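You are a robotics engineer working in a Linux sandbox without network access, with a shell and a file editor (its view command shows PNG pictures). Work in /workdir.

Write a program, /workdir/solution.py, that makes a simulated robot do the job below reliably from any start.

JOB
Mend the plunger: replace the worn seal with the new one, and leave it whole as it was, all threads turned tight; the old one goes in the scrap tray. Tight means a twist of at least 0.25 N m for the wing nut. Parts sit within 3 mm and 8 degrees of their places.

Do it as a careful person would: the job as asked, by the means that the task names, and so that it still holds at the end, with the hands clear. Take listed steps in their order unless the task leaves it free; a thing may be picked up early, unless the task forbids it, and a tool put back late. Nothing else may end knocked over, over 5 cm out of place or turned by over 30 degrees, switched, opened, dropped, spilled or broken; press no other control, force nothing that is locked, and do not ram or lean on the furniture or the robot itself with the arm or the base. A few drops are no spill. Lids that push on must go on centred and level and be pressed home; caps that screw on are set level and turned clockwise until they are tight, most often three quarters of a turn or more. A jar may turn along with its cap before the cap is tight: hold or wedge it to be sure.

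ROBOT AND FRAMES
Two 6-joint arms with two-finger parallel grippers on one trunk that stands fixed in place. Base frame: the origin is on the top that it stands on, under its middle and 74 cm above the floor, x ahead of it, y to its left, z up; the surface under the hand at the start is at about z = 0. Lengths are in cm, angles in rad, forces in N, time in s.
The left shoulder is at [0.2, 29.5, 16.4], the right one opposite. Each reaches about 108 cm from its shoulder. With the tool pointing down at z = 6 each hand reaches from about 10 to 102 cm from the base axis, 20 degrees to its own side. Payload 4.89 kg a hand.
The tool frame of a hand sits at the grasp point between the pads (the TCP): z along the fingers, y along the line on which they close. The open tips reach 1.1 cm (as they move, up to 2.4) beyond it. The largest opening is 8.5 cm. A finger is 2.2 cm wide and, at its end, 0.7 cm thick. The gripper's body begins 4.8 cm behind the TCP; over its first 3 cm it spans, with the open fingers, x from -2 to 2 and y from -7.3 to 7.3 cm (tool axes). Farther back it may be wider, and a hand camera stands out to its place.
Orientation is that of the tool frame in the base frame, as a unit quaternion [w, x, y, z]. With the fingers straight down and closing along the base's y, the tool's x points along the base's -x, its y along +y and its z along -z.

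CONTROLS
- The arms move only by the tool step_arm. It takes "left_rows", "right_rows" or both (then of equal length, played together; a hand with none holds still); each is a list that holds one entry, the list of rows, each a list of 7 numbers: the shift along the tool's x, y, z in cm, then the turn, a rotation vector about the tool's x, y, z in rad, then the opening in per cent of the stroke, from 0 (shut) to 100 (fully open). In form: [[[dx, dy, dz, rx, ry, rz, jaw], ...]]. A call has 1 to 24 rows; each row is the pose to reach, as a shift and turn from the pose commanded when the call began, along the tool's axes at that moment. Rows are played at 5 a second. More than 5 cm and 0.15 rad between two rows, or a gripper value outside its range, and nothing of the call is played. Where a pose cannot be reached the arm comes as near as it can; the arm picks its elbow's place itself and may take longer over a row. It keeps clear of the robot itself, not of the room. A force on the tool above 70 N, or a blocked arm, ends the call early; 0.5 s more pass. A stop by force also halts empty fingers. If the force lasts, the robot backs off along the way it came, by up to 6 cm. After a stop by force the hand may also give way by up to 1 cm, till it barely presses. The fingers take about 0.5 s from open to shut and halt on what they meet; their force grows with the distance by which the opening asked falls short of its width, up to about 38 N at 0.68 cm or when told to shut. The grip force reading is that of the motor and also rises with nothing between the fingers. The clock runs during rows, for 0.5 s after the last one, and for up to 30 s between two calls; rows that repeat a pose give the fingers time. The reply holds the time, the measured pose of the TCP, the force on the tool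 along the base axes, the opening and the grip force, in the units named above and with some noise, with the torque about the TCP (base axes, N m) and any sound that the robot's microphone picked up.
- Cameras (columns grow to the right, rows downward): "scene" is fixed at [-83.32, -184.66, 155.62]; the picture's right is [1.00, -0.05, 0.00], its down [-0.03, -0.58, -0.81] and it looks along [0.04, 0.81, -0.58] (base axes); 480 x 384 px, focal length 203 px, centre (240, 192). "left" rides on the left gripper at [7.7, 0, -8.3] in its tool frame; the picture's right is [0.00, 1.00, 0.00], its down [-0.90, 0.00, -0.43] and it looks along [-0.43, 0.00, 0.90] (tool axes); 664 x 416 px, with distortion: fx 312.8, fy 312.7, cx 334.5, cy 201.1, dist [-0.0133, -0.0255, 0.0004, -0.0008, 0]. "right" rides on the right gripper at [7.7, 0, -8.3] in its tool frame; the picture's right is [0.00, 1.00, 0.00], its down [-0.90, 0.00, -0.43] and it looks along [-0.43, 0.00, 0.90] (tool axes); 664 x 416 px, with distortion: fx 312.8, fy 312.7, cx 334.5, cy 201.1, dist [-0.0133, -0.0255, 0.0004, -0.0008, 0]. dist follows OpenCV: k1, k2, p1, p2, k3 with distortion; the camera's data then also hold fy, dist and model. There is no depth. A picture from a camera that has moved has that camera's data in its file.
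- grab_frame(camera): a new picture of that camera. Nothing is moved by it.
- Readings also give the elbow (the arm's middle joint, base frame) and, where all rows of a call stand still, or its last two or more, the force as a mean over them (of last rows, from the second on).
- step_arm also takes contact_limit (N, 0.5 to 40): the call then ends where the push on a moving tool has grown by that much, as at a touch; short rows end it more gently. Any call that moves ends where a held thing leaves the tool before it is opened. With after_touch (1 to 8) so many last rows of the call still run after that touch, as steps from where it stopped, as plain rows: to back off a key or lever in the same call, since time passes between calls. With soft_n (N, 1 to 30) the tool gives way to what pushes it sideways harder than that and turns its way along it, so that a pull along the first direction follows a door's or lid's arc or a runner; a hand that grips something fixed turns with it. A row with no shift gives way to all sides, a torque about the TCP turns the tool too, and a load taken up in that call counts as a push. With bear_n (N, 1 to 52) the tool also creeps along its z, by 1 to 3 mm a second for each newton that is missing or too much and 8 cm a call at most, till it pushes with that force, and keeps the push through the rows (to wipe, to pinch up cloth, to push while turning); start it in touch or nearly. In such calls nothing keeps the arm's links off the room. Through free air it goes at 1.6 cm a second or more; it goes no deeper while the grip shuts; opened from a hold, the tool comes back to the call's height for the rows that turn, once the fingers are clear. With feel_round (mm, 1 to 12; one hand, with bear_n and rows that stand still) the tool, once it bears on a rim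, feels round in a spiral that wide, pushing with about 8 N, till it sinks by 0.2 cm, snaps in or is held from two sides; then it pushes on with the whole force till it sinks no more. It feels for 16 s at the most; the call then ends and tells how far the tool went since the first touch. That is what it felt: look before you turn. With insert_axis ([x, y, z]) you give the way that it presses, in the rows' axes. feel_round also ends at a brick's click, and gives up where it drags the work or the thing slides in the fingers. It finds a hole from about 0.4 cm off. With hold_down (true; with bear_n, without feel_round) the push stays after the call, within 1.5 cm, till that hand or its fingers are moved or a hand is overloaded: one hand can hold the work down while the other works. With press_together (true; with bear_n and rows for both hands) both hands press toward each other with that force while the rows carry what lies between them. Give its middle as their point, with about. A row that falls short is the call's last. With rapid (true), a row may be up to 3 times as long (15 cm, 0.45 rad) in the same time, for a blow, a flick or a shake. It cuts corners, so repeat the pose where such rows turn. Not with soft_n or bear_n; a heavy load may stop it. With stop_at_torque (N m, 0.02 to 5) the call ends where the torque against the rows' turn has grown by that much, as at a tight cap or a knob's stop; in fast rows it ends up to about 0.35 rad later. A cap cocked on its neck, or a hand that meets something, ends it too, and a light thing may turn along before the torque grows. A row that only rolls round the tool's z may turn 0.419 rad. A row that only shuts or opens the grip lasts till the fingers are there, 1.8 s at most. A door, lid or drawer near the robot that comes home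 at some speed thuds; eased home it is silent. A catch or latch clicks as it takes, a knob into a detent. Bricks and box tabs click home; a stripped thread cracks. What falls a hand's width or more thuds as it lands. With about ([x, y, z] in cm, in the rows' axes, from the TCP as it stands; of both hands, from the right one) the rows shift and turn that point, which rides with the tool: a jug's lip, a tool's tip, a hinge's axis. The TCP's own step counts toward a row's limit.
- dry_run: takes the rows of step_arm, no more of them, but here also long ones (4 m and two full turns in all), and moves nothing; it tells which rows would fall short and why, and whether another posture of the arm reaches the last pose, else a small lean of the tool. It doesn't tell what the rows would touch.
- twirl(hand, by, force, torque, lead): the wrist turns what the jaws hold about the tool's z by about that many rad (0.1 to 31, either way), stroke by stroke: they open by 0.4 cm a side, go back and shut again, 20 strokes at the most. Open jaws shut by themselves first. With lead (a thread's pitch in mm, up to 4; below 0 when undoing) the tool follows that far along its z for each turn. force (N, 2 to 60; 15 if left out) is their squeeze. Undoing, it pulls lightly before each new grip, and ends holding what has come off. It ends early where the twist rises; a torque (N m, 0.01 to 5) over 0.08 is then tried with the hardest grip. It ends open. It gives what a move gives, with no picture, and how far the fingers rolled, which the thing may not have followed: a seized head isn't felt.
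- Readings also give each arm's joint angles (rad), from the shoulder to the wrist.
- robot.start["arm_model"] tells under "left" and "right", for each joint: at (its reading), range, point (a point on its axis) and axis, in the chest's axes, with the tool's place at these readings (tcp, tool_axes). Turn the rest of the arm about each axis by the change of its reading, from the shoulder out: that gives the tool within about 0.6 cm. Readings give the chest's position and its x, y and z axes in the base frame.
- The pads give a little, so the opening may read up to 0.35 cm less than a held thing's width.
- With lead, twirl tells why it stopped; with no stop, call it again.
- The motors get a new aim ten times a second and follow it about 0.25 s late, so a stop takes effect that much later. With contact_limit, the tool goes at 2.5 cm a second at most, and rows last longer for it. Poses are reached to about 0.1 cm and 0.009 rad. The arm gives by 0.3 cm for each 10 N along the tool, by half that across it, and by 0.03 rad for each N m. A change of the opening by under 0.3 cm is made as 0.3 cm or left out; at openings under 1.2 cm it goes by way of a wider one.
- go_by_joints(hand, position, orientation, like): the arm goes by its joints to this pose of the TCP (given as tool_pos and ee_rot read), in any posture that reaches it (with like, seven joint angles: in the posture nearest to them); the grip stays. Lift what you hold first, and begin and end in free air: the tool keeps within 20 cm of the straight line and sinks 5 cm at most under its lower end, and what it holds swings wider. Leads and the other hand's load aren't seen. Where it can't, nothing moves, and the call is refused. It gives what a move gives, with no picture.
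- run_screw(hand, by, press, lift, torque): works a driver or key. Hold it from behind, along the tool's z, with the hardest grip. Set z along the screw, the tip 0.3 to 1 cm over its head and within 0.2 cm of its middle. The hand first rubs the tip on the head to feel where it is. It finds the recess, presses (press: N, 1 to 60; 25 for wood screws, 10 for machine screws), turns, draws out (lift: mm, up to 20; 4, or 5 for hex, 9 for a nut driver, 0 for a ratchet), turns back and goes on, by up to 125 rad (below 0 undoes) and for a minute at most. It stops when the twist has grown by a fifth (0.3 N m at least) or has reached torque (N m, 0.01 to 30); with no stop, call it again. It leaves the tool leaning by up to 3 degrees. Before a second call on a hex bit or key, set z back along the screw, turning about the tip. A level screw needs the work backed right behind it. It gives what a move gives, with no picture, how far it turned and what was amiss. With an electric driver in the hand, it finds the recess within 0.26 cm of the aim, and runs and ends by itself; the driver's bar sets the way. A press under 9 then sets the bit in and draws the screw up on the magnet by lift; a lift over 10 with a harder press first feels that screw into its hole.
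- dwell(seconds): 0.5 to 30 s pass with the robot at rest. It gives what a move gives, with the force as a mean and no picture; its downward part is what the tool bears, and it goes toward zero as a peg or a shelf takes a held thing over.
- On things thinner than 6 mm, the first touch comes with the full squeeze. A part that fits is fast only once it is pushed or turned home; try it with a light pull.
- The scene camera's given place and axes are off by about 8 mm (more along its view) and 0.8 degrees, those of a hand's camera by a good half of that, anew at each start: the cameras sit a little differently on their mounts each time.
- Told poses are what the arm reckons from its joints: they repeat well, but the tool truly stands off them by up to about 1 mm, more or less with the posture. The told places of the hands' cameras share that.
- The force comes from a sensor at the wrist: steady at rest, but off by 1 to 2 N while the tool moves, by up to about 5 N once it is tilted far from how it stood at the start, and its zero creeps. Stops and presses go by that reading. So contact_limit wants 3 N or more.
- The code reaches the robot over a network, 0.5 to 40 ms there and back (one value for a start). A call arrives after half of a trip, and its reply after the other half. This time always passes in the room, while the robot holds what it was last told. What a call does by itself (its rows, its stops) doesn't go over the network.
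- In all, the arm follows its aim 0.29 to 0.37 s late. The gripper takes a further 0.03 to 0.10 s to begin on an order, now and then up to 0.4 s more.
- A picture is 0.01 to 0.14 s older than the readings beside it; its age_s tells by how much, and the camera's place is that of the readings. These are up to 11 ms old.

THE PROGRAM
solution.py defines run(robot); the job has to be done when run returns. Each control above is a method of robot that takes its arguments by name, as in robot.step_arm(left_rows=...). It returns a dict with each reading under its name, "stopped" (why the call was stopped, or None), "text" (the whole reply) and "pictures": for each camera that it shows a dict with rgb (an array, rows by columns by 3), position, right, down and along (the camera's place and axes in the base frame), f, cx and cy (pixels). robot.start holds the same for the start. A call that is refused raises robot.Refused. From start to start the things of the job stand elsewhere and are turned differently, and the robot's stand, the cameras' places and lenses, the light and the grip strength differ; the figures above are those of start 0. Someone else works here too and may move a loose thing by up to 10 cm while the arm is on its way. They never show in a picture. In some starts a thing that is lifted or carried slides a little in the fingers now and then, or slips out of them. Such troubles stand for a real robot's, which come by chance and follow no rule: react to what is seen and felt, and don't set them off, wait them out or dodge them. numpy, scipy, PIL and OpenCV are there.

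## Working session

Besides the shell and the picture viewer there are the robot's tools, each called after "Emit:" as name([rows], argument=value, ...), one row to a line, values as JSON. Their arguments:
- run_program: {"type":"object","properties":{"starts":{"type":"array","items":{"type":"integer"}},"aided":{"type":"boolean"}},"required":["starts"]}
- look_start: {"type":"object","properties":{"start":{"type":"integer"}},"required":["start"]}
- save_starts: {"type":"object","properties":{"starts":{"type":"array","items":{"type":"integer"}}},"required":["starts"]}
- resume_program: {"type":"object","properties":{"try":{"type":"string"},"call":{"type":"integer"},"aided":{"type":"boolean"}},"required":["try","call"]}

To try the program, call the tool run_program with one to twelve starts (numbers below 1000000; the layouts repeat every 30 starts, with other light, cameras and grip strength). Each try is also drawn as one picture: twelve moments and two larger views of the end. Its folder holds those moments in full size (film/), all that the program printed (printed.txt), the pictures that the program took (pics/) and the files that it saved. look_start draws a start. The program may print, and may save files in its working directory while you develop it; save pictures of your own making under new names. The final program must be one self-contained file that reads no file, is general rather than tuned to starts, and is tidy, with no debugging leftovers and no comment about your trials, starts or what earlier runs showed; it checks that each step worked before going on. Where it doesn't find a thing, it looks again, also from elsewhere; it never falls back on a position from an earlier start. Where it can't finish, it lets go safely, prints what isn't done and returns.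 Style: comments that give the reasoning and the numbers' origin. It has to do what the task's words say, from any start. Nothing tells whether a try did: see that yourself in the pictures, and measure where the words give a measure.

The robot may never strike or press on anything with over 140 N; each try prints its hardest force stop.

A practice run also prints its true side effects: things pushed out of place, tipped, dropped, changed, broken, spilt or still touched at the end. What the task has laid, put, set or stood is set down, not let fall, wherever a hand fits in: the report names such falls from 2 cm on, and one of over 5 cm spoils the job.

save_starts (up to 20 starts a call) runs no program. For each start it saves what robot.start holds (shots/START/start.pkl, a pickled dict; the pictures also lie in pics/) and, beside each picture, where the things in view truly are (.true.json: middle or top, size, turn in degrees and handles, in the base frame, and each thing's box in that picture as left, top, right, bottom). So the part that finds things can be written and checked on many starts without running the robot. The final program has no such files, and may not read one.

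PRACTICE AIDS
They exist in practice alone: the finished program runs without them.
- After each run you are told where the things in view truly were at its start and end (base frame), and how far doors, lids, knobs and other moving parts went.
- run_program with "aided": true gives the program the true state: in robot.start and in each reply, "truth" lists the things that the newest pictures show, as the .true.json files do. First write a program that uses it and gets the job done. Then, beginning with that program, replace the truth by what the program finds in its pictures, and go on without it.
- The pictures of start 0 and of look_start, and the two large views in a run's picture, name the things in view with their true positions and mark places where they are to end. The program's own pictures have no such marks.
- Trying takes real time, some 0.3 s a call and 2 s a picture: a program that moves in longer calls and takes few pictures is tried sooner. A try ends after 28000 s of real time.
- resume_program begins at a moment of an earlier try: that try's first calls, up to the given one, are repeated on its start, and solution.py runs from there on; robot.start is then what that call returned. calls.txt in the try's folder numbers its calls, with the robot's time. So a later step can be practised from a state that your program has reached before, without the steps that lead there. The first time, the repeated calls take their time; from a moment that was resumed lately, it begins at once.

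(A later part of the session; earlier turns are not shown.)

```bash
cd /workdir; cat src/a_geom.py
```

```text
"""Replace the worn seal of a pump plunger.

The plunger stands upright in a clamp. From the flange up, its rod carries the worn seal, a spacer,
a sound seal, a follower and a wing nut. The right arm undoes the nut, lays the parts out on the
bench, sets the worn seal in the scrap tray, rebuilds the stack on the new seal and tightens the nut.
The left arm only keeps out of the way. Lengths are in cm, angles in rad, forces in N.
"""
import functools
import itertools
from typing import NamedTuple

import cv2
import numpy as np
from scipy.optimize import least_squares
from scipy.spatial.transform import Rotation

X, Y, Z = np.eye(3)


class Trouble(Exception):
    """A step did not work out; the message says which."""


def turn(vector):
    return Rotation.from_rotvec(vector).as_matrix()


def wrap(angle, period=2 * np.pi):
    return (angle + period / 2) % period - period / 2


def grid(*axes):
    return np.stack(np.meshgrid(*axes, indexing="ij"), -1).reshape(-1, len(axes))


def span(reach, step):
    n = int(round(reach / step))
    return np.arange(-n, n + 1) * step


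def circle(n):
    a = np.arange(n) * 2 * np.pi / n
    return np.c_[np.cos(a), np.sin(a), 0 * a]


def flat_distance(a, b):
    return np.linalg.norm(np.asarray(a)[..., :2] - np.asarray(b)[..., :2], axis=-1)


# ---------------------------------------------------------------- the things

UPRIGHT, ON_SIDE, UPSIDE_DOWN = (0.0, 0.0), (np.pi / 2, 0.0), (np.pi, 0.0)


class Shape:
    """A turned part, upright on the origin.

    rings: its body, as tubes (inner radius, outer radius, foot, top);
    edges: the circles (radius, height) that show in a picture;
    wing: the outline (radius, height) of one of two wings along x;
    rests: the ways to lie on a flat top other than upright, as a tilt about x and a roll about its axis;
    waist: the height at which it is widest, where the jaws take it when it has toppled.
    """

    def __init__(self, rings, edges, wing=(), rests=(), waist=0.0):
        self.rings, self.edges, self.wing, self.rests, self.waist = rings, edges, wing, [UPRIGHT, *rests], waist
        self.hull = np.vstack([circle(24) * r + z * Z for _, r, *ends in rings for z in ends]
                              + [grid((-r, r), (-WING / 2, WING / 2), [z]) for r, z in wing])
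        self.radius, _, self.height = self.hull.max(0)

    @staticmethod
    def stacked(layers):
        return Shape([(a, b, foot + z, top + z) for s, z in layers for a, b, foot, top in s.rings],
                     [(r, h + z) for s, z in layers for r, h in s.edges])

    def lying(self, spot, axes):
        """Its foot's middle and its axes when it has its middle over the spot and its lowest point at that height."""
        return spot - axes[:, 2] * (1, 1, 0) * self.height / 2 - (self.hull @ axes[2]).min() * Z, axes

    def resting(self, spot, heading, rest):
        return self.lying(spot, turn(Z * heading) @ turn(X * rest[0]) @ turn(Z * rest[1]))

    def spot(self, place, axes):
        """The point under its middle on what it lies on."""
        return place + axes[:, 2] * (1, 1, 0) * self.height / 2 + (self.hull @ axes[2]).min() * Z

    def outline(self, eye, pitch=0.25):
        """Points and tangents of the edges that an eye at this place (in the part's frame) sees."""
        points, tangents = [], []

        def line(a, b):
            n = max(1, int(round(np.linalg.norm(b - a) / pitch)))
            points.append(a + np.outer((np.arange(n) + 0.5) / n, b - a))
            tangents.append(np.tile((b - a) / np.linalg.norm(b - a), (n, 1)))

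        for r, z in self.edges:
            spokes = circle(max(24, int(2 * np.pi * r / pitch)))
            points.append(spokes * r + z * Z)
            tangents.append(np.cross(Z, spokes))
        away, bearing = np.hypot(eye[0], eye[1]), np.arctan2(eye[1], eye[0])
        for _, r, foot, top in self.rings:
            for side in (-1, 1) if away > r else ():
                flank = turn(Z * (bearing + side * np.arccos(r / away))) @ X * r
                line(flank + foot * Z, flank + top * Z)
        if self.wing:
            for side, face in itertools.product((-1, 1), (-WING / 2, WING / 2)):
                corners = np.array([(side * r, face, z) for r, z in self.wing])
                for a, b in zip(corners, corners[1:]):
                    line(a, b)
        points, tangents = np.vstack(points), np.vstack(tangents)

        sight = eye - points
        sight /= np.linalg.norm(sight, axis=1, keepdims=True)
        ray = points[:, None] + sight[:, None] * np.arange(0.08, 1.5 * self.height + 4, 0.1)[:, None]
        r, z = np.hypot(ray[..., 0], ray[..., 1]), ray[..., 2]
        hidden = np.zeros(r.shape, bool)
        for inner, outer, foot, top in self.rings:
            hidden |= (r > inner + 0.01) & (r < outer - 0.01) & (z > foot - 0.001) & (z < top + 0.001)
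        if self.wing:
            within = np.abs(ray[..., 1]) < WING / 2 - 0.01
            for (r0, z0), (r1, z1) in zip(self.wing, self.wing[1:] + self.wing[:1]):
                within &= (r1 - r0) * (z - z0) > (z1 - z0) * (np.abs(ray[..., 0]) - r0)
            hidden |= within
        seen = ~hidden.any(1)
        return points[seen], tangents[seen]


# The sizes are those of this make of plunger, as the jaws and close pictures measure them.
WING = 0.5          # a wing's thickness
PITCH = 0.175       # of the rod's thread
ROD_TOP = 13.85
SEAL = Shape([(0.7, 2.3, 0, 0.4), (2.3, 2.6, 0, 1.6)],
             [(2.6, 1.6), (2.3, 1.6), (2.6, 0), (2.3, 0.4), (0.7, 0.4), (0.7, 0)],
             rests=[ON_SIDE, UPSIDE_DOWN], waist=0.8)
SPACER = Shape([(0.7, 2.04, 0, 2.8)], [(2.04, 2.8), (2.04, 0), (0.75, 2.8), (0.75, 0)],
               rests=[ON_SIDE], waist=1.4)
FOLLOWER = Shape([(0.65, 2.05, 0, 0.8), (0.65, 1.5, 0.8, 2.6)],
                 [(2.05, 0), (2.05, 0.8), (1.5, 0.8), (1.5, 2.6), (0.65, 2.6), (0.65, 0)],
                 rests=[(1.87, 0.0), UPSIDE_DOWN], waist=0.4)
NUT = Shape([(0.6, 1.135, 0, 1.2)], [(1.135, 0), (1.135, 1.2), (0.6, 1.2), (0.6, 0)],
            [(1.13, 0.35), (2.3, 1.15), (2.8, 1.9), (2.8, 2.45), (2.45, 2.8), (1.9, 2.8), (1.3, 2.2), (0.95, 1.2)],
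            rests=[(2.08, 0.0), (np.pi / 2, 0.28), (np.pi / 2, -0.28), UPSIDE_DOWN], waist=2.2)
ROD = Shape([(0, 0.6, 6.6, ROD_TOP), (0, 2.35, 6.1, 6.6)], [(0.5, ROD_TOP), (0.6, 6.6), (2.35, 6.6), (2.35, 6.1)])
TRAY = np.array([14.0, 11.0, 2.4])
TRAY_FLOOR, TRAY_WALL = 0.4, 0.7
LEAFLET_WIDTH, LEAFLET_DEPTH, LEAFLET_HEIGHT = 42.0, 19.3, 26.5
LEAFLET_SLOPE = 13.4 / 26.5     # its face leans back by so much for each cm of height


class Part:
    """seat: its foot's height on the rod. Upright, it is gripped where it has this width,
    with the finger tips so far over its foot."""

    def __init__(self, name, shape, tint, seat, width, tips):
        self.name, self.shape, self.tint, self.seat, self.width, self.tips = name, shape, tint, seat, width, tips
        self.place = None       # its foot's middle; None while it is held or missing
        self.axes = np.eye(3)
        self.lost_at = None

    @property
    def across(self):
        """The line about which it is tilted, or that of the wings, which lie along it unless it leans on something."""
        line = np.cross(Z, self.axes[:, 2]) if self.on_its_side else self.axes[:, 0]
        return self.axes[:, 0] * np.copysign(1, self.axes[:, 0] @ line) if self.shape.wing else line

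    @property
    def heading(self):
        return np.arctan2(self.across[1], self.across[0])

    @property
    def on_its_side(self):
        return np.sin(self.tilt) > 0.1

    @property
    def tilt(self):
        return np.arccos(np.clip(self.axes[2, 2], -1, 1))

    @property
    def hull(self):
        return self.shape.hull @ self.axes.T + self.place

    @property
    def spot(self):
        return self.shape.spot(self.place, self.axes)

    def block(self):
        return Block.post(self.spot, flat_distance(self.hull, self.spot).max(), self.hull[:, 2].max())

    def lose(self, near):
        self.place, self.lost_at = None, near * (1, 1, 0)


# ---------------------------------------------------------------- the hand and the room round it

STROKE = 8.5
PAD = 0.6           # a thing is pinched so far behind the finger tips
ARM_RADIUS = 5.5    # of the wrist's joints and the forearm
LEFT_BASE, RIGHT_BASE = np.array([6.0, 42.0, 0.0]), np.array([6.0, -42.0, 0.0])


def attitude(yaw, lean=0.0):
    """The tool's axes, fingers down. yaw: where the camera looks to; lean: the tips swing that way."""
    return turn(Z * yaw) @ turn(-Y * lean) @ np.diag([-1.0, 1.0, -1.0])


def tip(gap):
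    """How far the tips reach beyond the TCP: they ride on 5.75 cm links, from 1.1 open to 2.4 shut."""
    return np.sqrt(5.75 ** 2 - (gap / 2 - 0.55) ** 2) - 3.3


def finger_boxes(gap):
    """The fingers in the tool frame, as (low corner, high corner)."""
    y, z = gap / 2, tip(gap)
    one = [((-1.1, y, z - 2.0), (1.1, y + 0.9, z)), ((-1.1, y, z - 3.8), (1.1, y + 1.6, z - 2.0)),
           ((-2.0, y - 0.5, -4.8), (2.0, y + 3.2, z - 3.8))]
    other = [((a[0], -b[1], a[2]), (b[0], -a[1], b[2])) for a, b in one]
    return np.array(one + other)


@functools.lru_cache(maxsize=None)
def hand_points(gap):
    """Points on the skin of the hand (tool frame), as the other hand's camera shows it: the fingers, their
    linkage, a box on the back, the camera with its bracket, and the round body and wrist."""
    wide = 6.2 + 0.13 * gap
    boxes = [*finger_boxes(gap), ((-2, -wide, -9.8), (2, wide, -4.8)), ((-5.6, -1.7, -12.7), (-2, 1.7, -8.3)),
             ((2, -2.2, -13), (9.9, 2.2, -7.9))]
    points = [circle(20) * (3.9 if z < 17 else 4.6) - z * Z for z in np.arange(9.8, 24, 1.2)]
    for low, high in np.array(boxes, float):
        block = grid(*[np.linspace(a, b, int(np.ceil((b - a) / 1.2)) + 1) for a, b in zip(low, high)])
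        points.append(block[(np.isclose(block, low) | np.isclose(block, high)).any(1)])
    return np.vstack(points)


def arm_heading(point):
    """The way of the right arm's plane with its wrist over the point, which stands 13.3 cm to the left of it."""
    x, y = point[:2] - RIGHT_BASE[:2]
    return np.arctan2(y, x) - np.arcsin(min(1.0, 13.3 / np.hypot(x, y)))


def arm_points(tcp, along):
    """The middle line of the right arm from the wrist to the elbow, which is up; along is the tool's z.
    The links' lengths are those of the robot's arm model."""
    wrist = tcp - 24.2 * along
    side = turn(Z * arm_heading(wrist)) @ Y
    link = np.cross(along, side)
    bend = wrist - 10.0 * link / np.linalg.norm(link)
    end, shoulder = bend - 12.6 * side, RIGHT_BASE + 16.3 * Z + 0.7 * side
    far = np.linalg.norm(end - shoulder)
    out, ahead = (end - shoulder) / far, (42.5 ** 2 - 39.2 ** 2 + far ** 2) / (2 * far)
    elbow = shoulder + ahead * out + np.sqrt(max(0, 42.5 ** 2 - ahead ** 2)) * np.cross(out, side)
    return np.vstack([np.linspace(wrist, bend, 4), np.linspace(bend, end, 5), np.linspace(end, elbow, 14)])


class Block:
    """A convex obstacle, as the planes round it."""

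    def __init__(self, normals, offsets, origin, heading=0.0):
        self.normals = np.array(normals, float) @ turn(Z * heading).T
        self.offsets = np.array(offsets, float) + self.normals[:, :2] @ np.array(origin[:2], float)

    @staticmethod
    def box(origin, half_x, half_y, foot, top, heading=0.0):
        return Block([X, -X, Y, -Y, Z, -Z], [half_x, half_x, half_y, half_y, top, -foot], origin, heading)

    @staticmethod
    def post(origin, radius, top):
        return Block([*circle(12), Z], [radius] * 12 + [top], origin)

    def distance(self, points):
        """Never more than the true distance; below zero inside."""
        return (points @ self.normals.T - self.offsets).max(-1)

    def distance_across(self, points):
        """From its sides alone, whatever its height."""
        return (points @ self.normals.T - self.offsets)[..., np.abs(self.normals[:, 2]) < 0.9].max(-1)

    def hides(self, points, eye, margin=0.0):
        """Which lines of sight go through it: they come in by the last plane before they leave by the first."""
        start, end = (p @ self.normals.T - self.offsets - margin for p in (points, eye))
        cross = start / (start - end + 1e-9)
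        return np.where(start > 0, np.where(end > 0, 2, cross), 0).max(-1) < np.where(end > 0, cross, 1).min(-1)


# The robot's own mast (pole, foot, swivel and cross bar) and the bases of its arms.
ROBOT_BLOCKS = [Block.post((0, 0), 2.5, 200), Block.post((0, 0), 5.5, 4.5), Block.box((0, 0), 3.8, 3.8, 0, 9),
                Block.box((0, 0), 7.9, 2.5, 9, 12.2), Block.post(LEFT_BASE, 8, 23)]
OWN_BASE = Block.post(RIGHT_BASE, 8, 23)


def clamp_blocks(rod):
    """The clamp's body, its lugs and the heads of its bolts."""
    return [Block.box(rod, 2.6, 3.6, -5, 4.0), Block.box(rod, 1.3, 5.8, -5, 1.0), Block.box(rod, 3.3, 2.8, -5, 2.9)]


def leaflet_block(foot, heading):
    """foot: the middle of its front edge; heading: the way from there to its back."""
    corners = np.array([(x, side * LEAFLET_WIDTH / 2, z) for side in (-1, 1) for x, z in
                        ((0, 0), (LEAFLET_DEPTH, 0), (LEAFLET_SLOPE * LEAFLET_HEIGHT, LEAFLET_HEIGHT))])
    ways = np.array([way for way in grid(*[(-1, 0, 1)] * 3) if way.any()]) @ turn(Y * np.arctan(LEAFLET_SLOPE)).T
    ways /= np.linalg.norm(ways, axis=1, keepdims=True)
    return Block(ways, (ways @ corners.T).max(1), foot, heading)


def tray_blocks(middle, heading):
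    walls = []
    for quarter in range(4):
        out, along = TRAY[quarter % 2] / 2, TRAY[1 - quarter % 2] / 2
        way = heading + quarter * np.pi / 2
        walls.append(Block.box(middle + turn(Z * way) @ X * (out - TRAY_WALL / 2), TRAY_WALL / 2, along, -5, TRAY[2], way))
    return walls


def clearance(points, blocks):
    return np.min([block.distance(points).min(-1) for block in blocks], 0)
```

```bash
cd /workdir; cat src/b_eyes.py
```

```text
# ---------------------------------------------------------------- seeing

GOOD = 0.5          # edge match: true fits give 0.6 to 0.9, wood and other parts under 0.4
LIGHT, WARM, RED = range(3)
# WARM and RED of the materials, less those of the bench's wood in the same light. Brass pales where it glares.
TINTS = [("wood", 0, 0), ("brown", 0.27, -0.02), ("brass", 0.41, -0.3), ("brass", -0.1, -0.25),
         ("grey", -0.28, 0.05), ("red", 0.38, 0.68)]


def tint(colours, wood):
    """The names of the materials whose colours are nearest to these."""
    names, *tints = map(np.array, zip(*TINTS))
    return names[np.linalg.norm((colours - wood)[..., None, [WARM, RED]] - np.transpose(tints), axis=-1).argmin(-1)]


class View:
    """A hand camera's picture with its pose.

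    mount corrects the told pose (a shift and a turn in the camera's axes). Colours are kept as
    logarithms, so that shade and exposure cancel: LIGHT, WARM (red over blue) and RED (red over green,
    beyond what is warm). Wood is warm, a sound seal warmer, paper and steel are not; only the tray is RED.
    """

    def __init__(self, picture, mount):
        self.focal = np.array([picture["f"], picture.get("fy", picture["f"])], float)
        self.middle = np.array([picture["cx"], picture["cy"]], float)
        self.dist = np.array(picture.get("dist", np.zeros(5)), float)
        u, _, vt = np.linalg.svd(np.column_stack([picture["right"], picture["down"], picture["along"]]))
        self.told_axes, self.told_eye = u @ vt, np.array(picture["position"], float)
        self.remount(mount)
        log = np.log(cv2.GaussianBlur(picture["rgb"].astype(np.float32), (0, 0), 0.8) + 20)
        red, green, blue = np.moveaxis(log, 2, 0)
        self.colours = np.dstack([log.mean(2), red - blue, red + blue - 2 * green])
        weighted = self.colours * np.float32([1, 1.5, 1.5])
        gx, gy = (cv2.Scharr(weighted, cv2.CV_32F, *order) / 32 for order in ((1, 0), (0, 1)))
        self.tensor = np.dstack([(gx * gx).sum(2), (gx * gy).sum(2), (gy * gy).sum(2)])
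        self.hand = None        # TCP, tool axes and opening, for what the fingers hide

    def remount(self, mount):
        self.eye = self.told_eye + self.told_axes @ mount[:3]
        self.axes = self.told_axes @ turn(mount[3:])

    def project(self, points):
        q = (points - self.eye) @ self.axes
        x, y = np.moveaxis(q[..., :2] / np.maximum(q[..., 2:], 1e-3), -1, 0)
        r2 = np.minimum(x * x + y * y, 2.2)         # the lens model holds to the picture's corners only
        k1, k2, p1, p2, k3 = self.dist
        k = 1 + r2 * (k1 + r2 * (k2 + r2 * k3))
        bent = np.stack([x * k + 2 * p1 * x * y + p2 * (r2 + 2 * x * x),
                         y * k + 2 * p2 * x * y + p1 * (r2 + 2 * y * y)], -1)
        return self.middle + self.focal * bent

    def sample(self, image, points):
        pixels = np.clip(self.project(points).reshape(-1, 2), -9, 9999).astype(np.float32)
        padded = np.pad(pixels, ((0, -len(pixels) % 1024), (0, 0))).reshape(-1, 1024, 2)
        values = cv2.remap(image, padded, None, cv2.INTER_LINEAR).reshape(-1, 3)
        return values[:len(pixels)].reshape(*points.shape[:-1], 3)

    def sees(self, points):
        """Which of the points are in the picture and not behind the hand."""
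        pixels = self.project(points)
        seen = ((pixels > 2) & (pixels < np.array(self.colours.shape[1::-1]) - 3)).all(-1)
        tcp, axes, gap = self.hand
        start, way = (self.eye - tcp) @ axes, (points - self.eye) @ axes + 1e-9
        for low, high in [*finger_boxes(gap), np.array([(-2, -7.3, -9), (2, 7.3, -4.8)])]:
            a, b = (low - 0.1 - start) / way, (high + 0.1 - start) / way
            enter, leave = np.minimum(a, b).max(-1), np.maximum(a, b).min(-1)
            seen &= (enter > leave) | (enter > 1) | (leave < 0)
        return seen

    def edges(self, points, normals):
        """The squared colour gradient across the given edges, and in all."""
        xx, xy, yy = np.moveaxis(self.sample(self.tensor, points), -1, 0)
        nx, ny = normals.T
        return np.maximum(xx * nx * nx + 2 * xy * nx * ny + yy * ny * ny, 0), xx + yy


class Fit:
    """A shape laid on a picture, with its foot's middle at place."""

    def __init__(self, view, shape, place, axes):
        self.view, self.shape, self.place, self.axes = view, shape, np.array(place, float), axes
        points, tangents = shape.outline((view.eye - self.place) @ axes)
        points, tangents = points @ axes.T, tangents @ axes.T
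        seen = view.sees(points + self.place)
        self.share = seen.mean()
        keep = seen if self.share > 0.1 else slice(None)
        self.points, tangents = points[keep], tangents[keep]
        along = view.project(self.place + self.points + 0.01 * tangents) - view.project(self.place + self.points)
        self.normals = along[:, ::-1] * (-1, 1) / (np.linalg.norm(along, axis=1, keepdims=True) + 1e-9)

    def strength(self, points):
        """Peaks sharply where the edges lie; the logarithm keeps one glint from outweighing the rest."""
        return np.log1p(np.sqrt(self.view.edges(points, self.normals)[0]) / 0.1).mean(-1)

    def agreement(self, points, weights=None):
        """1 where every edge runs as the shape's does, 0 on a random ground; 0.03 is the grain's gradient."""
        across, whole = self.view.edges(points, self.normals)
        return np.average((2 * across - whole) / (whole + 0.03 ** 2), -1, weights)

    @property
    def spot(self):
        return self.shape.spot(self.place, self.axes)

    @property
    def hull(self):
        return self.shape.hull @ self.axes.T + self.place

    @property
    def core(self):
        """Points well inside the body."""
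        points = np.vstack([circle(24) * 0.6 * r + (foot + top) / 2 * Z for _, r, foot, top in self.shape.rings])
        return points @ self.axes.T + self.place

    @property
    def match(self):
        return float(self.agreement(self.place + self.points)) if self.share > 0.1 else 0.0

    @property
    def weakest(self):
        """The match of the edges of that direction which agree least: a long straight edge bears out only one."""
        weights = (circle(12)[:6, :2] @ self.normals.T) ** 6 + 1e-9
        return min(self.agreement(self.place + self.points, w) for w in weights) if self.share > 0.1 else 0.0

    @property
    def sure(self):
        return self.match > GOOD and self.weakest > 0.35

    @property
    def colour(self):
        body = np.vstack([circle(12) * (a + b) / 2 + (foot + top) / 2 * Z for a, b, foot, top in self.shape.rings])
        body = self.place + body @ self.axes.T
        seen = self.view.sees(body)
        return np.median(self.view.sample(self.view.colours, body[seen] if seen.any() else body), 0)

    def polished(self, shifts, spins=(), first=0.05):
        """Climbs to the best pose nearby; shifts and spins are the ways that it may move."""
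        fit = self
        for step in first / 2 ** np.arange(4):
            pivot = fit.points.mean(0)
            moves = grid(*[(0, -1, 1)] * len(shifts)) @ np.array(shifts) * step
            turns = [turn(s @ np.array(spins) * step / 2) for s in grid(*[(0, -1, 1)] * len(spins))] if spins else [np.eye(3)]
            place, axes, points = fit.place + pivot, np.eye(3), fit.points - pivot
            for _ in range(8):
                scores = np.array([fit.strength((place + moves)[:, None] + points @ (t @ axes).T) for t in turns])
                i, j = np.unravel_index(scores.argmax(), scores.shape)
                if i == j == 0:
                    break
                place, axes = place + moves[j], turns[i] @ axes
            fit = Fit(fit.view, fit.shape, place - axes @ pivot, axes @ fit.axes)
        return fit


def best_fit(view, shape, poses, offsets):
    """The best of the poses (place, axes), each tried with all the offsets."""
    best = None
    for place, axes in poses:
        fit = Fit(view, shape, place, axes)
        points = (fit.place + offsets)[:, None] + fit.points
        scores = fit.strength(points) + fit.agreement(points)
        if best is None or scores.max() > best[0]:
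            best = scores.max(), fit.place + offsets[scores.argmax()], axes
    return Fit(view, shape, *best[1:])


def fit_plunger(view, shape, near, reach):
    """Finds the plunger round near. The distance is left free: the told camera may be 2 cm off along its view."""
    sight = near + 11 * Z - view.eye
    sight /= -sight[2]
    poses = [(near + sight * depth, np.eye(3)) for depth in span(min(2.1, 2 * reach), 0.7)]
    return best_fit(view, shape, poses, grid(span(reach, 0.12), span(reach, 0.12), [0])).polished([X, Y, 5 * sight])


def solve_mount(sightings):
    """The camera's mount and the rod's foot from sightings (view, the point of the rod at 11 cm, as told).

    From 20 cm a sighting is good to 0.04 cm across the line of sight and to 0.3 cm along it, where blur
    makes it worse with the square of the distance. The mount's spread is the camera's own: about
    0.5 cm and 0.5 degrees, more along the view.
    """
    def misfit(x):
        terms = [x[:6] / (0.5, 0.5, 1.2, 0.009, 0.009, 0.009)]
        for view, seen in sightings:
            view.remount(x[:6])
            error = (np.array([x[6], x[7], 11]) - view.eye) @ view.axes - seen
            far, along = np.linalg.norm(seen) / 20, seen / np.linalg.norm(seen)
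            terms += [np.cross(error, along) / (0.04 * far), [error @ along / (0.3 * far ** 2)]]
        return np.concatenate(terms)

    view, seen = sightings[-1]
    x = least_squares(misfit, [0] * 6 + list(view.eye + view.axes @ seen)[:2], loss="soft_l1").x
    return x[:6], np.array([x[6], x[7], 0]), np.abs(misfit(x)[6:]).max()


class BenchMap:
    """What a view shows of the bench in front of the robot, seen from straight above at one height."""
    CELL = 0.25

    def __init__(self, view, height):
        xs, ys = np.arange(-5, 70, self.CELL), np.arange(-60, 60, self.CELL)
        self.points = grid(xs, ys, [height]).reshape(len(xs), len(ys), 3)
        self.seen = view.sees(self.points)
        self.colours = view.sample(view.colours, self.points)
        self.wood = np.median(self.colours[self.seen], 0)

    def blur(self, image, sigma):
        return cv2.GaussianBlur(image.astype(np.float32), (0, 0), sigma / self.CELL)

    def contrast(self):
        """The colours less those of the wood round about: the median over 15 cm, which no part fills."""
        filled = np.where(self.seen[..., None], self.colours, self.wood)
        low, high = filled.min((0, 1)), filled.max((0, 1)) + 1e-6
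        levels = ((filled - low) / (high - low) * 255).astype(np.uint8)
        return filled - (cv2.medianBlur(levels, 61) / 255 * (high - low) + low)

    def peaks(self, score, floor, count):
        top = (score == cv2.dilate(score, np.ones((13, 13)))) & (score > floor) & self.seen
        return self.points[top][np.argsort(-score[top])][:count] * (1, 1, 0)


def find_plunger(view, shape, blocks):
    """The clamp and the steel parts are cold on the warm wood; the stack's edges tell it from other cold things."""
    bench = BenchMap(view, 4.0)
    spots = bench.peaks(bench.blur(-bench.contrast()[..., WARM], 2.0), 0.04, 40)
    offsets = grid(span(3.3, 0.15), span(3.3, 0.15), [0])
    fits = [best_fit(view, shape, [(spot, np.eye(3))], offsets) for spot in spots
            if not any(block.hides(spot + 4 * Z, view.eye) for block in blocks)]
    return max(fits, key=lambda fit: fit.match, default=None)


def find_leaflet(views):
    """Lays the foot and the lower sides of the leaflet where pale paper meets warm wood: foot, heading, contrast."""
    half, inward, rim = LEAFLET_WIDTH / 2, [], []
    up = np.array([LEAFLET_SLOPE, 0, 1])
    for y in np.linspace(1 - half, half - 1, 21):
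        rim.append(y * Y), inward.append(up)
    for side, z in itertools.product((-1, 1), np.linspace(1, 8, 6)):
        rim.append(side * half * Y + z * up), inward.append(-side * Y)
    rim, inward = np.array(rim), np.array(inward)

    def contrast(feet, heading, width):
        total = 0
        for view in views:
            inner, outer = (view.sample(view.colours, feet[:, None] + (rim + k * width * inward) @ turn(Z * heading).T)
                            for k in (1, -1))
            step = np.clip(outer[..., WARM] - inner[..., WARM], -0.25, 0.25)
            total = total + np.where((inner[..., LIGHT] > 4.4) & (outer[..., LIGHT] > 3), step, 0).mean(1)
        return total / len(views)

    foot, heading = np.array([42.0, -10.0, 0.0]), 0.0
    for reach, step, swing, width in ((36, 1.0, 0.8, 1.0), (1.5, 0.25, 0.06, 0.4)):
        feet = foot + grid(span(reach * 0.7, step), span(reach, step), [0])
        headings = heading + span(swing, step / 20)
        scores = np.array([contrast(feet, h, width) for h in headings])
        i, j = np.unravel_index(scores.argmax(), scores.shape)
        foot, heading = feet[j], headings[i]
    return foot, heading, scores.max()


def find_tray(view):
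    """Lays the tray's rim round the largest red patch: middle, heading and the share of the rim that shows."""
    bench = BenchMap(view, TRAY[2])
    red = bench.seen & (bench.colours[..., RED] - bench.wood[RED] > 0.25)
    count, labels, stats, _ = cv2.connectedComponentsWithStats(red.astype(np.uint8))
    areas = stats[1:, cv2.CC_STAT_AREA] * bench.CELL ** 2
    if count < 2 or areas.max() < 0.25 * TRAY[0] * TRAY[1]:
        return None
    middle = bench.points[labels == 1 + areas.argmax()].mean(0)
    rim, outward = [], []
    for quarter in range(4):
        axes = turn(Z * quarter * np.pi / 2)
        for along in span(TRAY[1 - quarter % 2] / 2 - 1.5, 1.0):
            rim.append(axes @ (TRAY[quarter % 2] / 2, along, 0)), outward.append(axes @ X)
    rim, outward = np.array(rim), np.array(outward)

    def steps(middles, heading, width):
        """The outside is taken at the bench's height too, for the near wall is red as well."""
        axes = turn(Z * heading)
        inner = middles[:, None] + (rim - width * outward) @ axes.T
        outer = middles[:, None] + (rim + width * outward) @ axes.T
        foot = outer - TRAY[2] * Z - 0.3 * outward @ axes.T
        wood = np.minimum(*(view.sample(view.colours, p)[..., RED] for p in (outer, foot)))
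        return np.clip((view.sample(view.colours, inner)[..., RED] - wood) / 0.3, 0, 1)

    heading = 0.0
    for reach, step, swing, width in ((4, 0.5, np.pi / 2, 0.6), (0.6, 0.1, 0.1, 0.25)):
        middles = middle + grid(span(reach, step), span(reach, step), [0])
        headings = heading + span(swing, step / 6)
        scores = np.array([steps(middles, h, width).mean(1) for h in headings])
        i, j = np.nonzero(scores >= scores.max() - 0.005)       # the top is flat: take its middle
        middle = middles[j].mean(0)
        heading = headings[i[0]] + wrap(headings[i] - headings[i[0]], np.pi).mean()
    return middle * (1, 1, 0), heading, scores.max()


def loose_spots(view, blocks):
    """Places where something of a part's size stands out from the wood, the known obstacles left out."""
    bench = BenchMap(view, 1.2)
    odd = np.linalg.norm(bench.contrast() * (0.4, 1, 1), axis=2).astype(np.float32)
    odd = cv2.morphologyEx(np.minimum(odd, 0.3), cv2.MORPH_OPEN, np.ones((3, 3)))   # wipes out the planks' seams
    for block in blocks:
        bench.seen[bench.seen] = ~block.hides(bench.points[bench.seen], view.eye, 0.3)
    return list(bench.peaks(bench.blur(odd * bench.seen, 1.3), 0.04, 12))


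def search_grid(view, spot, reach):
    step = np.clip(np.linalg.norm(view.eye - spot) / 200, 0.12, 0.2)     # 1.5 px, the width of an edge
    return grid(span(reach, step), span(reach, step), [0])


def fit_resting(view, shape, spot, reach, rest=UPRIGHT):
    """Finds a part that rests in that way within reach of the spot, at the spot's height."""
    if rest in (UPRIGHT, UPSIDE_DOWN):
        headings = np.arange(16) * np.pi / 16 if shape.wing else [0.0]
    else:
        headings = np.arange(32) * np.pi / 16
    fit = best_fit(view, shape, [shape.resting(spot, heading, rest) for heading in headings],
                   search_grid(view, spot, reach))
    return fit.polished([X, Y], [Z] if len(headings) > 1 else ()) if fit.match > 0.25 else fit


def fit_leaning(view, shape, spot, axes):
    """Finds a part that leans on something, up to 0.6 rad from these axes. One picture tells little of
    its distance: that follows from its lowest point, which is at the spot's height."""
    leans = np.vstack([circle(max(1, 6 * ring)) * 0.2 * ring for ring in range(4)])
    poses = [shape.lying(spot, turn(lean) @ turn(Z * swing) @ axes)
             for lean in leans for swing in span(0.2 if shape.wing else 0.0, 0.2)]
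    fit = best_fit(view, shape, poses, search_grid(view, spot, 1.2)).polished([X, Y], [X, Y, Z], first=0.1)
    sight = fit.place - view.eye
    return Fit(view, shape, fit.place + sight * (spot[2] - fit.spot[2]) / sight[2], fit.axes)


def seal_warmth(view, place):
    """The colour of an upright seal's wall on the side that faces the camera."""
    x, y, _ = view.eye - place
    wall = place + np.array([turn(Z * (np.arctan2(y, x) + a)) @ X for a in span(0.9, 0.1)]) * SEAL.radius + 0.8 * Z
    return np.median(view.sample(view.colours, wall)[:, WARM])
```

```bash
cd /workdir; cat src/c_arm.py; cat dev/ed.py; cat dev/sum.sh; cat dev/wrap.py
```

```text
# ---------------------------------------------------------------- moving

class Pose(NamedTuple):
    """The TCP and the tool's attitude. The yaw counts whole turns, as the wrist's stops do."""
    p: np.ndarray
    yaw: float
    lean: float = 0.0

    @property
    def axes(self):
        return attitude(self.yaw, self.lean)

    def raised(self, by):
        return self._replace(p=self.p + by * Z)

    def at_height(self, z):
        return self.raised(z - self.p[2])

    def drawn_back(self, by):
        return self._replace(p=self.p - by * self.axes[:, 2])

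    def toward(self, other, share):
        return Pose(*(a + (b - a) * share for a, b in zip(self, other)))

    def distance(self, other):
        """A turn counts by what it moves a finger 3 cm from the TCP."""
        return np.linalg.norm(other.p - self.p) + 3 * np.hypot(other.yaw - self.yaw, other.lean - self.lean)

    def steps_to(self, other, shift, angle):
        swing = np.hypot(other.yaw - self.yaw, other.lean - self.lean)
        return max(1, int(np.ceil(max(np.linalg.norm(other.p - self.p) / shift, swing / angle))))


def camera_at(eye, yaw, lean):
    return Pose(np.array(eye) - attitude(yaw, lean) @ (7.7, 0, -8.3), yaw, lean)


def grip_pose(point, width, yaw, lean=0.0, floor=0.0):
    """Puts the point between the pads, midway across their 2.2 cm. A point close over the floor goes
    nearer to their lower corner, which stays 0.18 cm clear: the arm's error is about 0.1 cm."""
    sin, cos, room = abs(np.sin(lean)), np.cos(lean), point[2] - floor - 0.18
    behind = min(PAD, room / (sin + cos))
    inward = min(1.1, (room - behind * cos) / sin) if lean else 1.1
    return Pose(point - attitude(yaw, lean) @ (np.sign(lean) * (1.1 - inward), 0, tip(width) - behind), yaw, lean)


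WRIST_RANGE = 2.8       # the last joint is at zero with the yaw along the arm's plane, and stops at 3.05


def yaws_at(place, first=0.0, step=np.pi / 12):
    return [yaw for yaw in first + span(3 * np.pi, step) if abs(yaw - arm_heading(place)) < WRIST_RANGE]


class Arm:
    """Rows count from the pose last commanded, so that is kept: as read in free air, as reckoned under load."""

    def __init__(self, robot, side):
        self.robot, self.side, self.reading = robot, side, robot.start
        self.opening = min(self.gap, STROKE)
        self.pose = Pose(self.position, 0.0)
        self.unloaded = 0.0     # the upward force as last read in free air: the sensor's zero creeps
        self.resync()

    def read(self, name):
        return np.array(self.reading[f"{self.side}_{name}"], float)

    @property
    def position(self):
        return self.read("tool_pos")

    @property
    def axes(self):
        return Rotation.from_quat(np.roll(self.read("ee_rot"), -1)).as_matrix()

    @property
    def gap(self):
        return float(self.read("finger_gap"))

    @property
    def force(self):
        return self.read("mean force" if f"{self.side}_mean force" in self.reading else "contact_force")

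    @property
    def twist(self):
        return self.read("wrist_torque")[2]

    @property
    def jaw(self):
        return float(100 * np.clip(self.opening / STROKE, 0, 1))

    def resync(self):
        self.aim_axes = axes = self.axes
        yaw = self.pose.yaw + wrap(np.arctan2(-axes[0, 1], axes[1, 1]) - self.pose.yaw)
        self.pose = Pose(self.position, yaw, np.arcsin(-axes[2, 0]))

    def rows(self, poses):
        """Past half a turn a rotation vector flips to the short way round; the rows must not."""
        rows, last = [], np.zeros(3)
        for pose in poses:
            vector = Rotation.from_matrix(self.aim_axes.T @ pose.axes).as_rotvec()
            long_way = vector * (1 - 2 * np.pi / max(np.linalg.norm(vector), 1e-6))
            last = min(vector, long_way, key=lambda v: np.linalg.norm(v - last))
            rows.append([*map(float, (pose.p - self.pose.p) @ self.aim_axes), *map(float, last), self.jaw])
        return {f"{self.side}_rows": [rows]}

    def play(self, poses, **options):
        self.reading = self.robot.step_arm(**self.rows(poses), **options)
        self.pose, self.aim_axes = poses[-1], poses[-1].axes
        return bool(self.reading["stopped"])

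    def can_reach(self, poses):
        """Has the way through the poses checked at as many points as one call takes."""
        for shift in (4, 8, 16, 32):
            legs = [a.toward(b, t) for a, b in zip([self.pose, *poses], poses)
                    for t in np.linspace(0, 1, a.steps_to(b, shift, shift / 20) + 1)[1:]]
            if len(legs) <= 24:
                break
        try:
            return "fall short" not in self.robot.dry_run(**self.rows(legs))["text"]
        except self.robot.Refused:
            return False

    def move(self, goal, speed=4.0):
        """Through free air, easing in and out (the fastest row is 1.5 times the mean); speed is in cm a row."""
        start = self.pose
        count = start.steps_to(goal, speed / 1.5, 0.13 / 1.5)
        legs = -(-count // 22)
        n = -(-count // legs)
        ease = [t * t * (3 - 2 * t) for t in np.arange(1, n + 1) / n] + [1, 1]
        for leg in range(legs):
            here, there = self.pose, start.toward(goal, (leg + 1) / legs)
            stopped = self.play([here.toward(there, t) for t in ease])
            self.resync()
            if stopped or self.pose.steps_to(there, 1.0, 0.06) > 1:
                raise Trouble(f"the {self.side} arm did not get to {np.round(there.p, 1)}")
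        self.unloaded = self.force[2]

    def feel(self, goal, step, limit=5.0):
        """Goes on until something resists; True if so. A stop comes 1.25 rows late, at 33 N for each cm."""
        while True:
            here = self.pose
            n = here.steps_to(goal, step, 0.1)
            poses = [here.toward(goal, (i + 1) / n) for i in range(min(n, 22))]
            stopped = self.play(poses + poses[-1:], contact_limit=limit)
            self.resync()
            if stopped or self.pose.steps_to(poses[-1], 0.6, 0.06) > 1:
                return True
            if n <= 22:
                return False

    def feel_round(self, width, way):
        """Pushes lightly down (way -1) or up (1) with the upright tool and spirals till a bore finds the rod."""
        self.play([self.pose] * 3, bear_n=5.0, feel_round=width, insert_axis=[0, 0, -way])
        self.resync()

    def grip(self, opening):
        self.opening = opening
        self.reading = self.robot.step_arm(**{f"{self.side}_rows": [[[0.0] * 6 + [self.jaw]] * 2]})

    def nudge(self, shift=(0, 0, 0), angle=0.0, rate=0.3, **options):
        """A shift, or a roll about the upright tool, from the commanded pose alone, for use under load."""
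        n = max(1, int(np.ceil(abs(angle) / rate)))
        step = np.r_[np.array(shift) @ self.aim_axes, 0, 0, -angle] / n
        rows = [[*map(float, step * min(i + 1, n)), self.jaw] for i in range(n + 3)]
        self.reading = self.robot.step_arm(**{f"{self.side}_rows": [rows]}, **options)
        self.pose = Pose(self.pose.p + shift, self.pose.yaw + angle, self.pose.lean)
        self.aim_axes = self.aim_axes @ turn(-Z * angle)
        if self.reading["stopped"]:
            self.resync()
        return bool(self.reading["stopped"])

def edit(p):
    global s,path
    path=p; s=open(p).read()
def rep(a,b):
    global s
    assert s.count(a)==1,(s.count(a),a)
    s=s.replace(a,b)
def between(a,b,new):
    global s
    i=s.index(a); j=s.index(b,i); s=s[:i]+new+s[j:]
def save(): open(path,'w').write(s)
# summary of the last batch's logs
cd /workdir; N=${1:-$(ls -d runs/* | tail -1 | sed 's/runs\/\([0-9]*\)_.*/\1/')}
for d in $(ls -d runs/${N}_* | sort -t t -k3 -n); do echo "== $d"; mkdir -p data/${d#runs/}; cp $d/rec.pkl $d/log.txt data/${d#runs/}/ 2>/dev/null; grep -E "MOVED|SHIFTED|TOPPLED|TROUBLE|REFUSED|LEAN|FEELROUND|False|FAIL|Error|END|None|failed|recover|dry:|since|sound|heard|NOTE" $d/log.txt | cut -c1-${2:-160} | awk '!(/dry:/ && c++>1)' | head -${3:-20}; done; date

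# ======== development wrapper (not part of the final program)
import pickle, traceback, time as _time
np.set_printoptions(precision=2, suppress=True, linewidth=200)
LOG = open('log.txt', 'w'); REC = []; STATE = dict(truth={}, n=0, t=0, tag=[], now={}, dry=0)
def log(*a): print(f"[{STATE['n']} {STATE['t']:.0f}]", *a, file=LOG, flush=True)
def true_name(job, part):
    return {'lower seal': 'worn seal', 'upper seal': 'seal', 'spacer': 'brass spacer'}.get(part.name, part.name)
class Spy:
    def __init__(s, robot): s.r, s.start, s.Refused = robot, robot.start, robot.Refused
    def __getattr__(s, name):
        def call(**kw):
            try: out = getattr(s.r, name)(**kw)
            except s.Refused as e: log('  REFUSED', name, str(e)[:150]); STATE['n'] += 1; raise
            STATE['n'] += 1; STATE['t'] = out.get('time', STATE['t']); STATE['last'] = out
            if name == 'dry_run':
                if 'fall short' in out['text']: log('  dry:', out['text'][:150].replace('\n', ' '))
            elif name != 'grab_frame':
                extra = [l for l in out['text'].split('\n') if l and not l.startswith(('left', 'right', 'chest', 'head', 'time', 'stopped'))]
                if 'feel_round' in kw: log('  FEELROUND', kw['feel_round'], kw.get('insert_axis'), out['right_tool_pos'])
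                if out['stopped'] or extra: log('  stop:', (out['stopped'] or '').replace('stopped in ', '').replace('(right hand): the force on the tool changed by as much as was asked', 'touch').split(';')[0][:70], out['right_tool_pos'], out['right_contact_force'], 'gap', out['right_finger_gap'], *extra)
                print(STATE['n'], STATE['t'], STATE['tag'][-1:], out['right_tool_pos'], out.get('right_mean force', out['right_contact_force']), out['right_wrist_torque'], out['right_finger_gap'], out['right_finger_force'], file=CALLS, flush=True)
            for t in out.get('truth') or []:
                if 'centre' in t:
                    old = STATE['truth'].get(t['name']); j = STATE.get('job')
                    if name == 'grab_frame' and old and j and np.linalg.norm(np.subtract(old['centre'], t['centre'])) > .4 and (t['name'] in ('leaflet', 'scrap tray')):
                        log('  MOVED', t['name'], old['centre'], '->', t['centre'], old['yaw'], t['yaw'], t['tilt'])
                    STATE['truth'][t['name']] = t
            return out
        return call
CALLS = open('calls_dev.txt', 'w')
def traced(name):
    f = getattr(Job, name)
    def g(s, *a, **k):
        STATE['tag'].append(name); lab = ' '.join(x.name for x in a if isinstance(x, Part)) or (s.hold.part.name if s.hold else '')
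        log(name, lab)
        try:
            out = f(s, *a, **k)
            if out is False: log(name, '-> False')
            return out
        except Trouble as e:
            if not getattr(e, 'told', 0): log('TROUBLE in', name, e, s.arm.position); e.told = 1
            raise
        finally: STATE['tag'].pop()
    setattr(Job, name, g)
for _n in 'park_left survey calibrate undo_nut lay_down take_off scrap pick_up put_on start_nut do_up_nut tighten search recover find_on_rod inspect back_off give_up'.split():
    traced(_n)
_look = Job.look
def look(s):
    v = _look(s); out = STATE['last']; p = dict(out['pictures']['right']); p['rgb'] = cv2.imencode('.png', p['rgb'])[1].tobytes()
    REC.append(dict(tag=STATE['tag'][-1] if STATE['tag'] else '', n=STATE['n'], pic=p, pos=s.arm.position, rot=s.arm.axes, gap=s.arm.gap, truth=out.get('truth'), mount=s.mount, rod=s.rod,
                    held=s.hold and s.hold.part.name, stack=[q.name for q in s.stack], places={q.name: (q.place, q.axes) for q in s.parts}, tray=s.tray, wood=s.wood,
                    leaflet=s.leaflet and (s.leaflet.normals, s.leaflet.offsets)))
    STATE['now'] = {t['name']: t for t in out.get('truth') or [] if 'centre' in t}
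    return v
Job.look = look
_see = Job.see_part
def see_part(s, view, part, *a):
    was = None if part.place is None else part.spot
    ok = _see(s, view, part, *a); t = STATE['truth'].get(true_name(s, part))
    note = 'SHIFTED' if ok and was is not None and flat_distance(was, part.spot) > 1 else 'TOPPLED' if ok and part.tilt > .1 else ''
    f = ok and Fit(view, part.shape, part.place, part.axes)
    log('  see', part.name, ok, *((part.spot, 'tilt %.0f m %.2f w %.2f' % (np.degrees(part.tilt), f.match, f.weakest)) if ok else ()), note, f'pic {len(REC) - 1}',
        *(('err', (part.spot - t['centre'])[:2], 'true tilt', t['tilt']) if t and ok else ('true', t and (t['centre'], t['tilt']))))
    return ok
Job.see_part = see_part
_appr = Job.approach
def approach(s, *a, **k):
    c = _appr(s, *a, **k); p = c and c.pose; log('  approach', p and (p.p, float(round(p.yaw, 2)), float(round(p.lean, 2)), float(round(c.opening, 1))), 'LEAN' if p and abs(p.lean) > .1 else ''); return c
Job.approach = approach
_cal = Job.get_bearings
def get_bearings(s):
    _cal(s); log('  mount', s.mount * (1, 1, 1, 57, 57, 57), 'rod', s.rod, 'worn', s.worn.name, 'wood', s.wood, 'leaflet', s.leaflet is not None)
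Job.get_bearings = get_bearings
_close = Job.close_on
def close_on(s, part, foot, point, width=None):
    ok = _close(s, part, foot, point, width)
    if ok and width is None: log('  NOTE odd grip', width, s.arm.gap)
    if not ok: log('  close failed', part.name, s.arm.gap)
    return ok
Job.close_on = close_on
_ti = Job.tighten
def tighten(s):
    log('  NOTE nut height before tighten', round(STATE.get('nh', 0), 2)); _ti(s)
Job.tighten = tighten
_nu = Arm.nudge
def nudge(s, shift=(0, 0, 0), angle=0.0, **k):
    r = _nu(s, shift, angle, **k)
    if STATE['tag'][-1:] == ['tighten']: log('  twist', round(angle, 3), round(s.pose.yaw, 3), s.twist)
    return r
Arm.nudge = nudge
_st = Job.stroke
def stroke(s, *a, **k):
    r = _st(s, *a, **k); STATE['nh'] = s.nut_height; return r
Job.stroke = stroke
_init = Job.__init__
def init(s, robot): _init(s, robot); STATE['job'] = s
Job.__init__ = init
_run = run
def run(robot):
    try: _run(Spy(robot)); log('END', STATE['job'].undone())
    except Exception as e:
        log('FAIL', traceback.format_exc()[-900:]); print('FAIL', repr(e)[:100])
        try: STATE['job'].look(); log(STATE['now'])
        except Exception: pass
    pickle.dump(REC, open('rec.pkl', 'wb'))
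```

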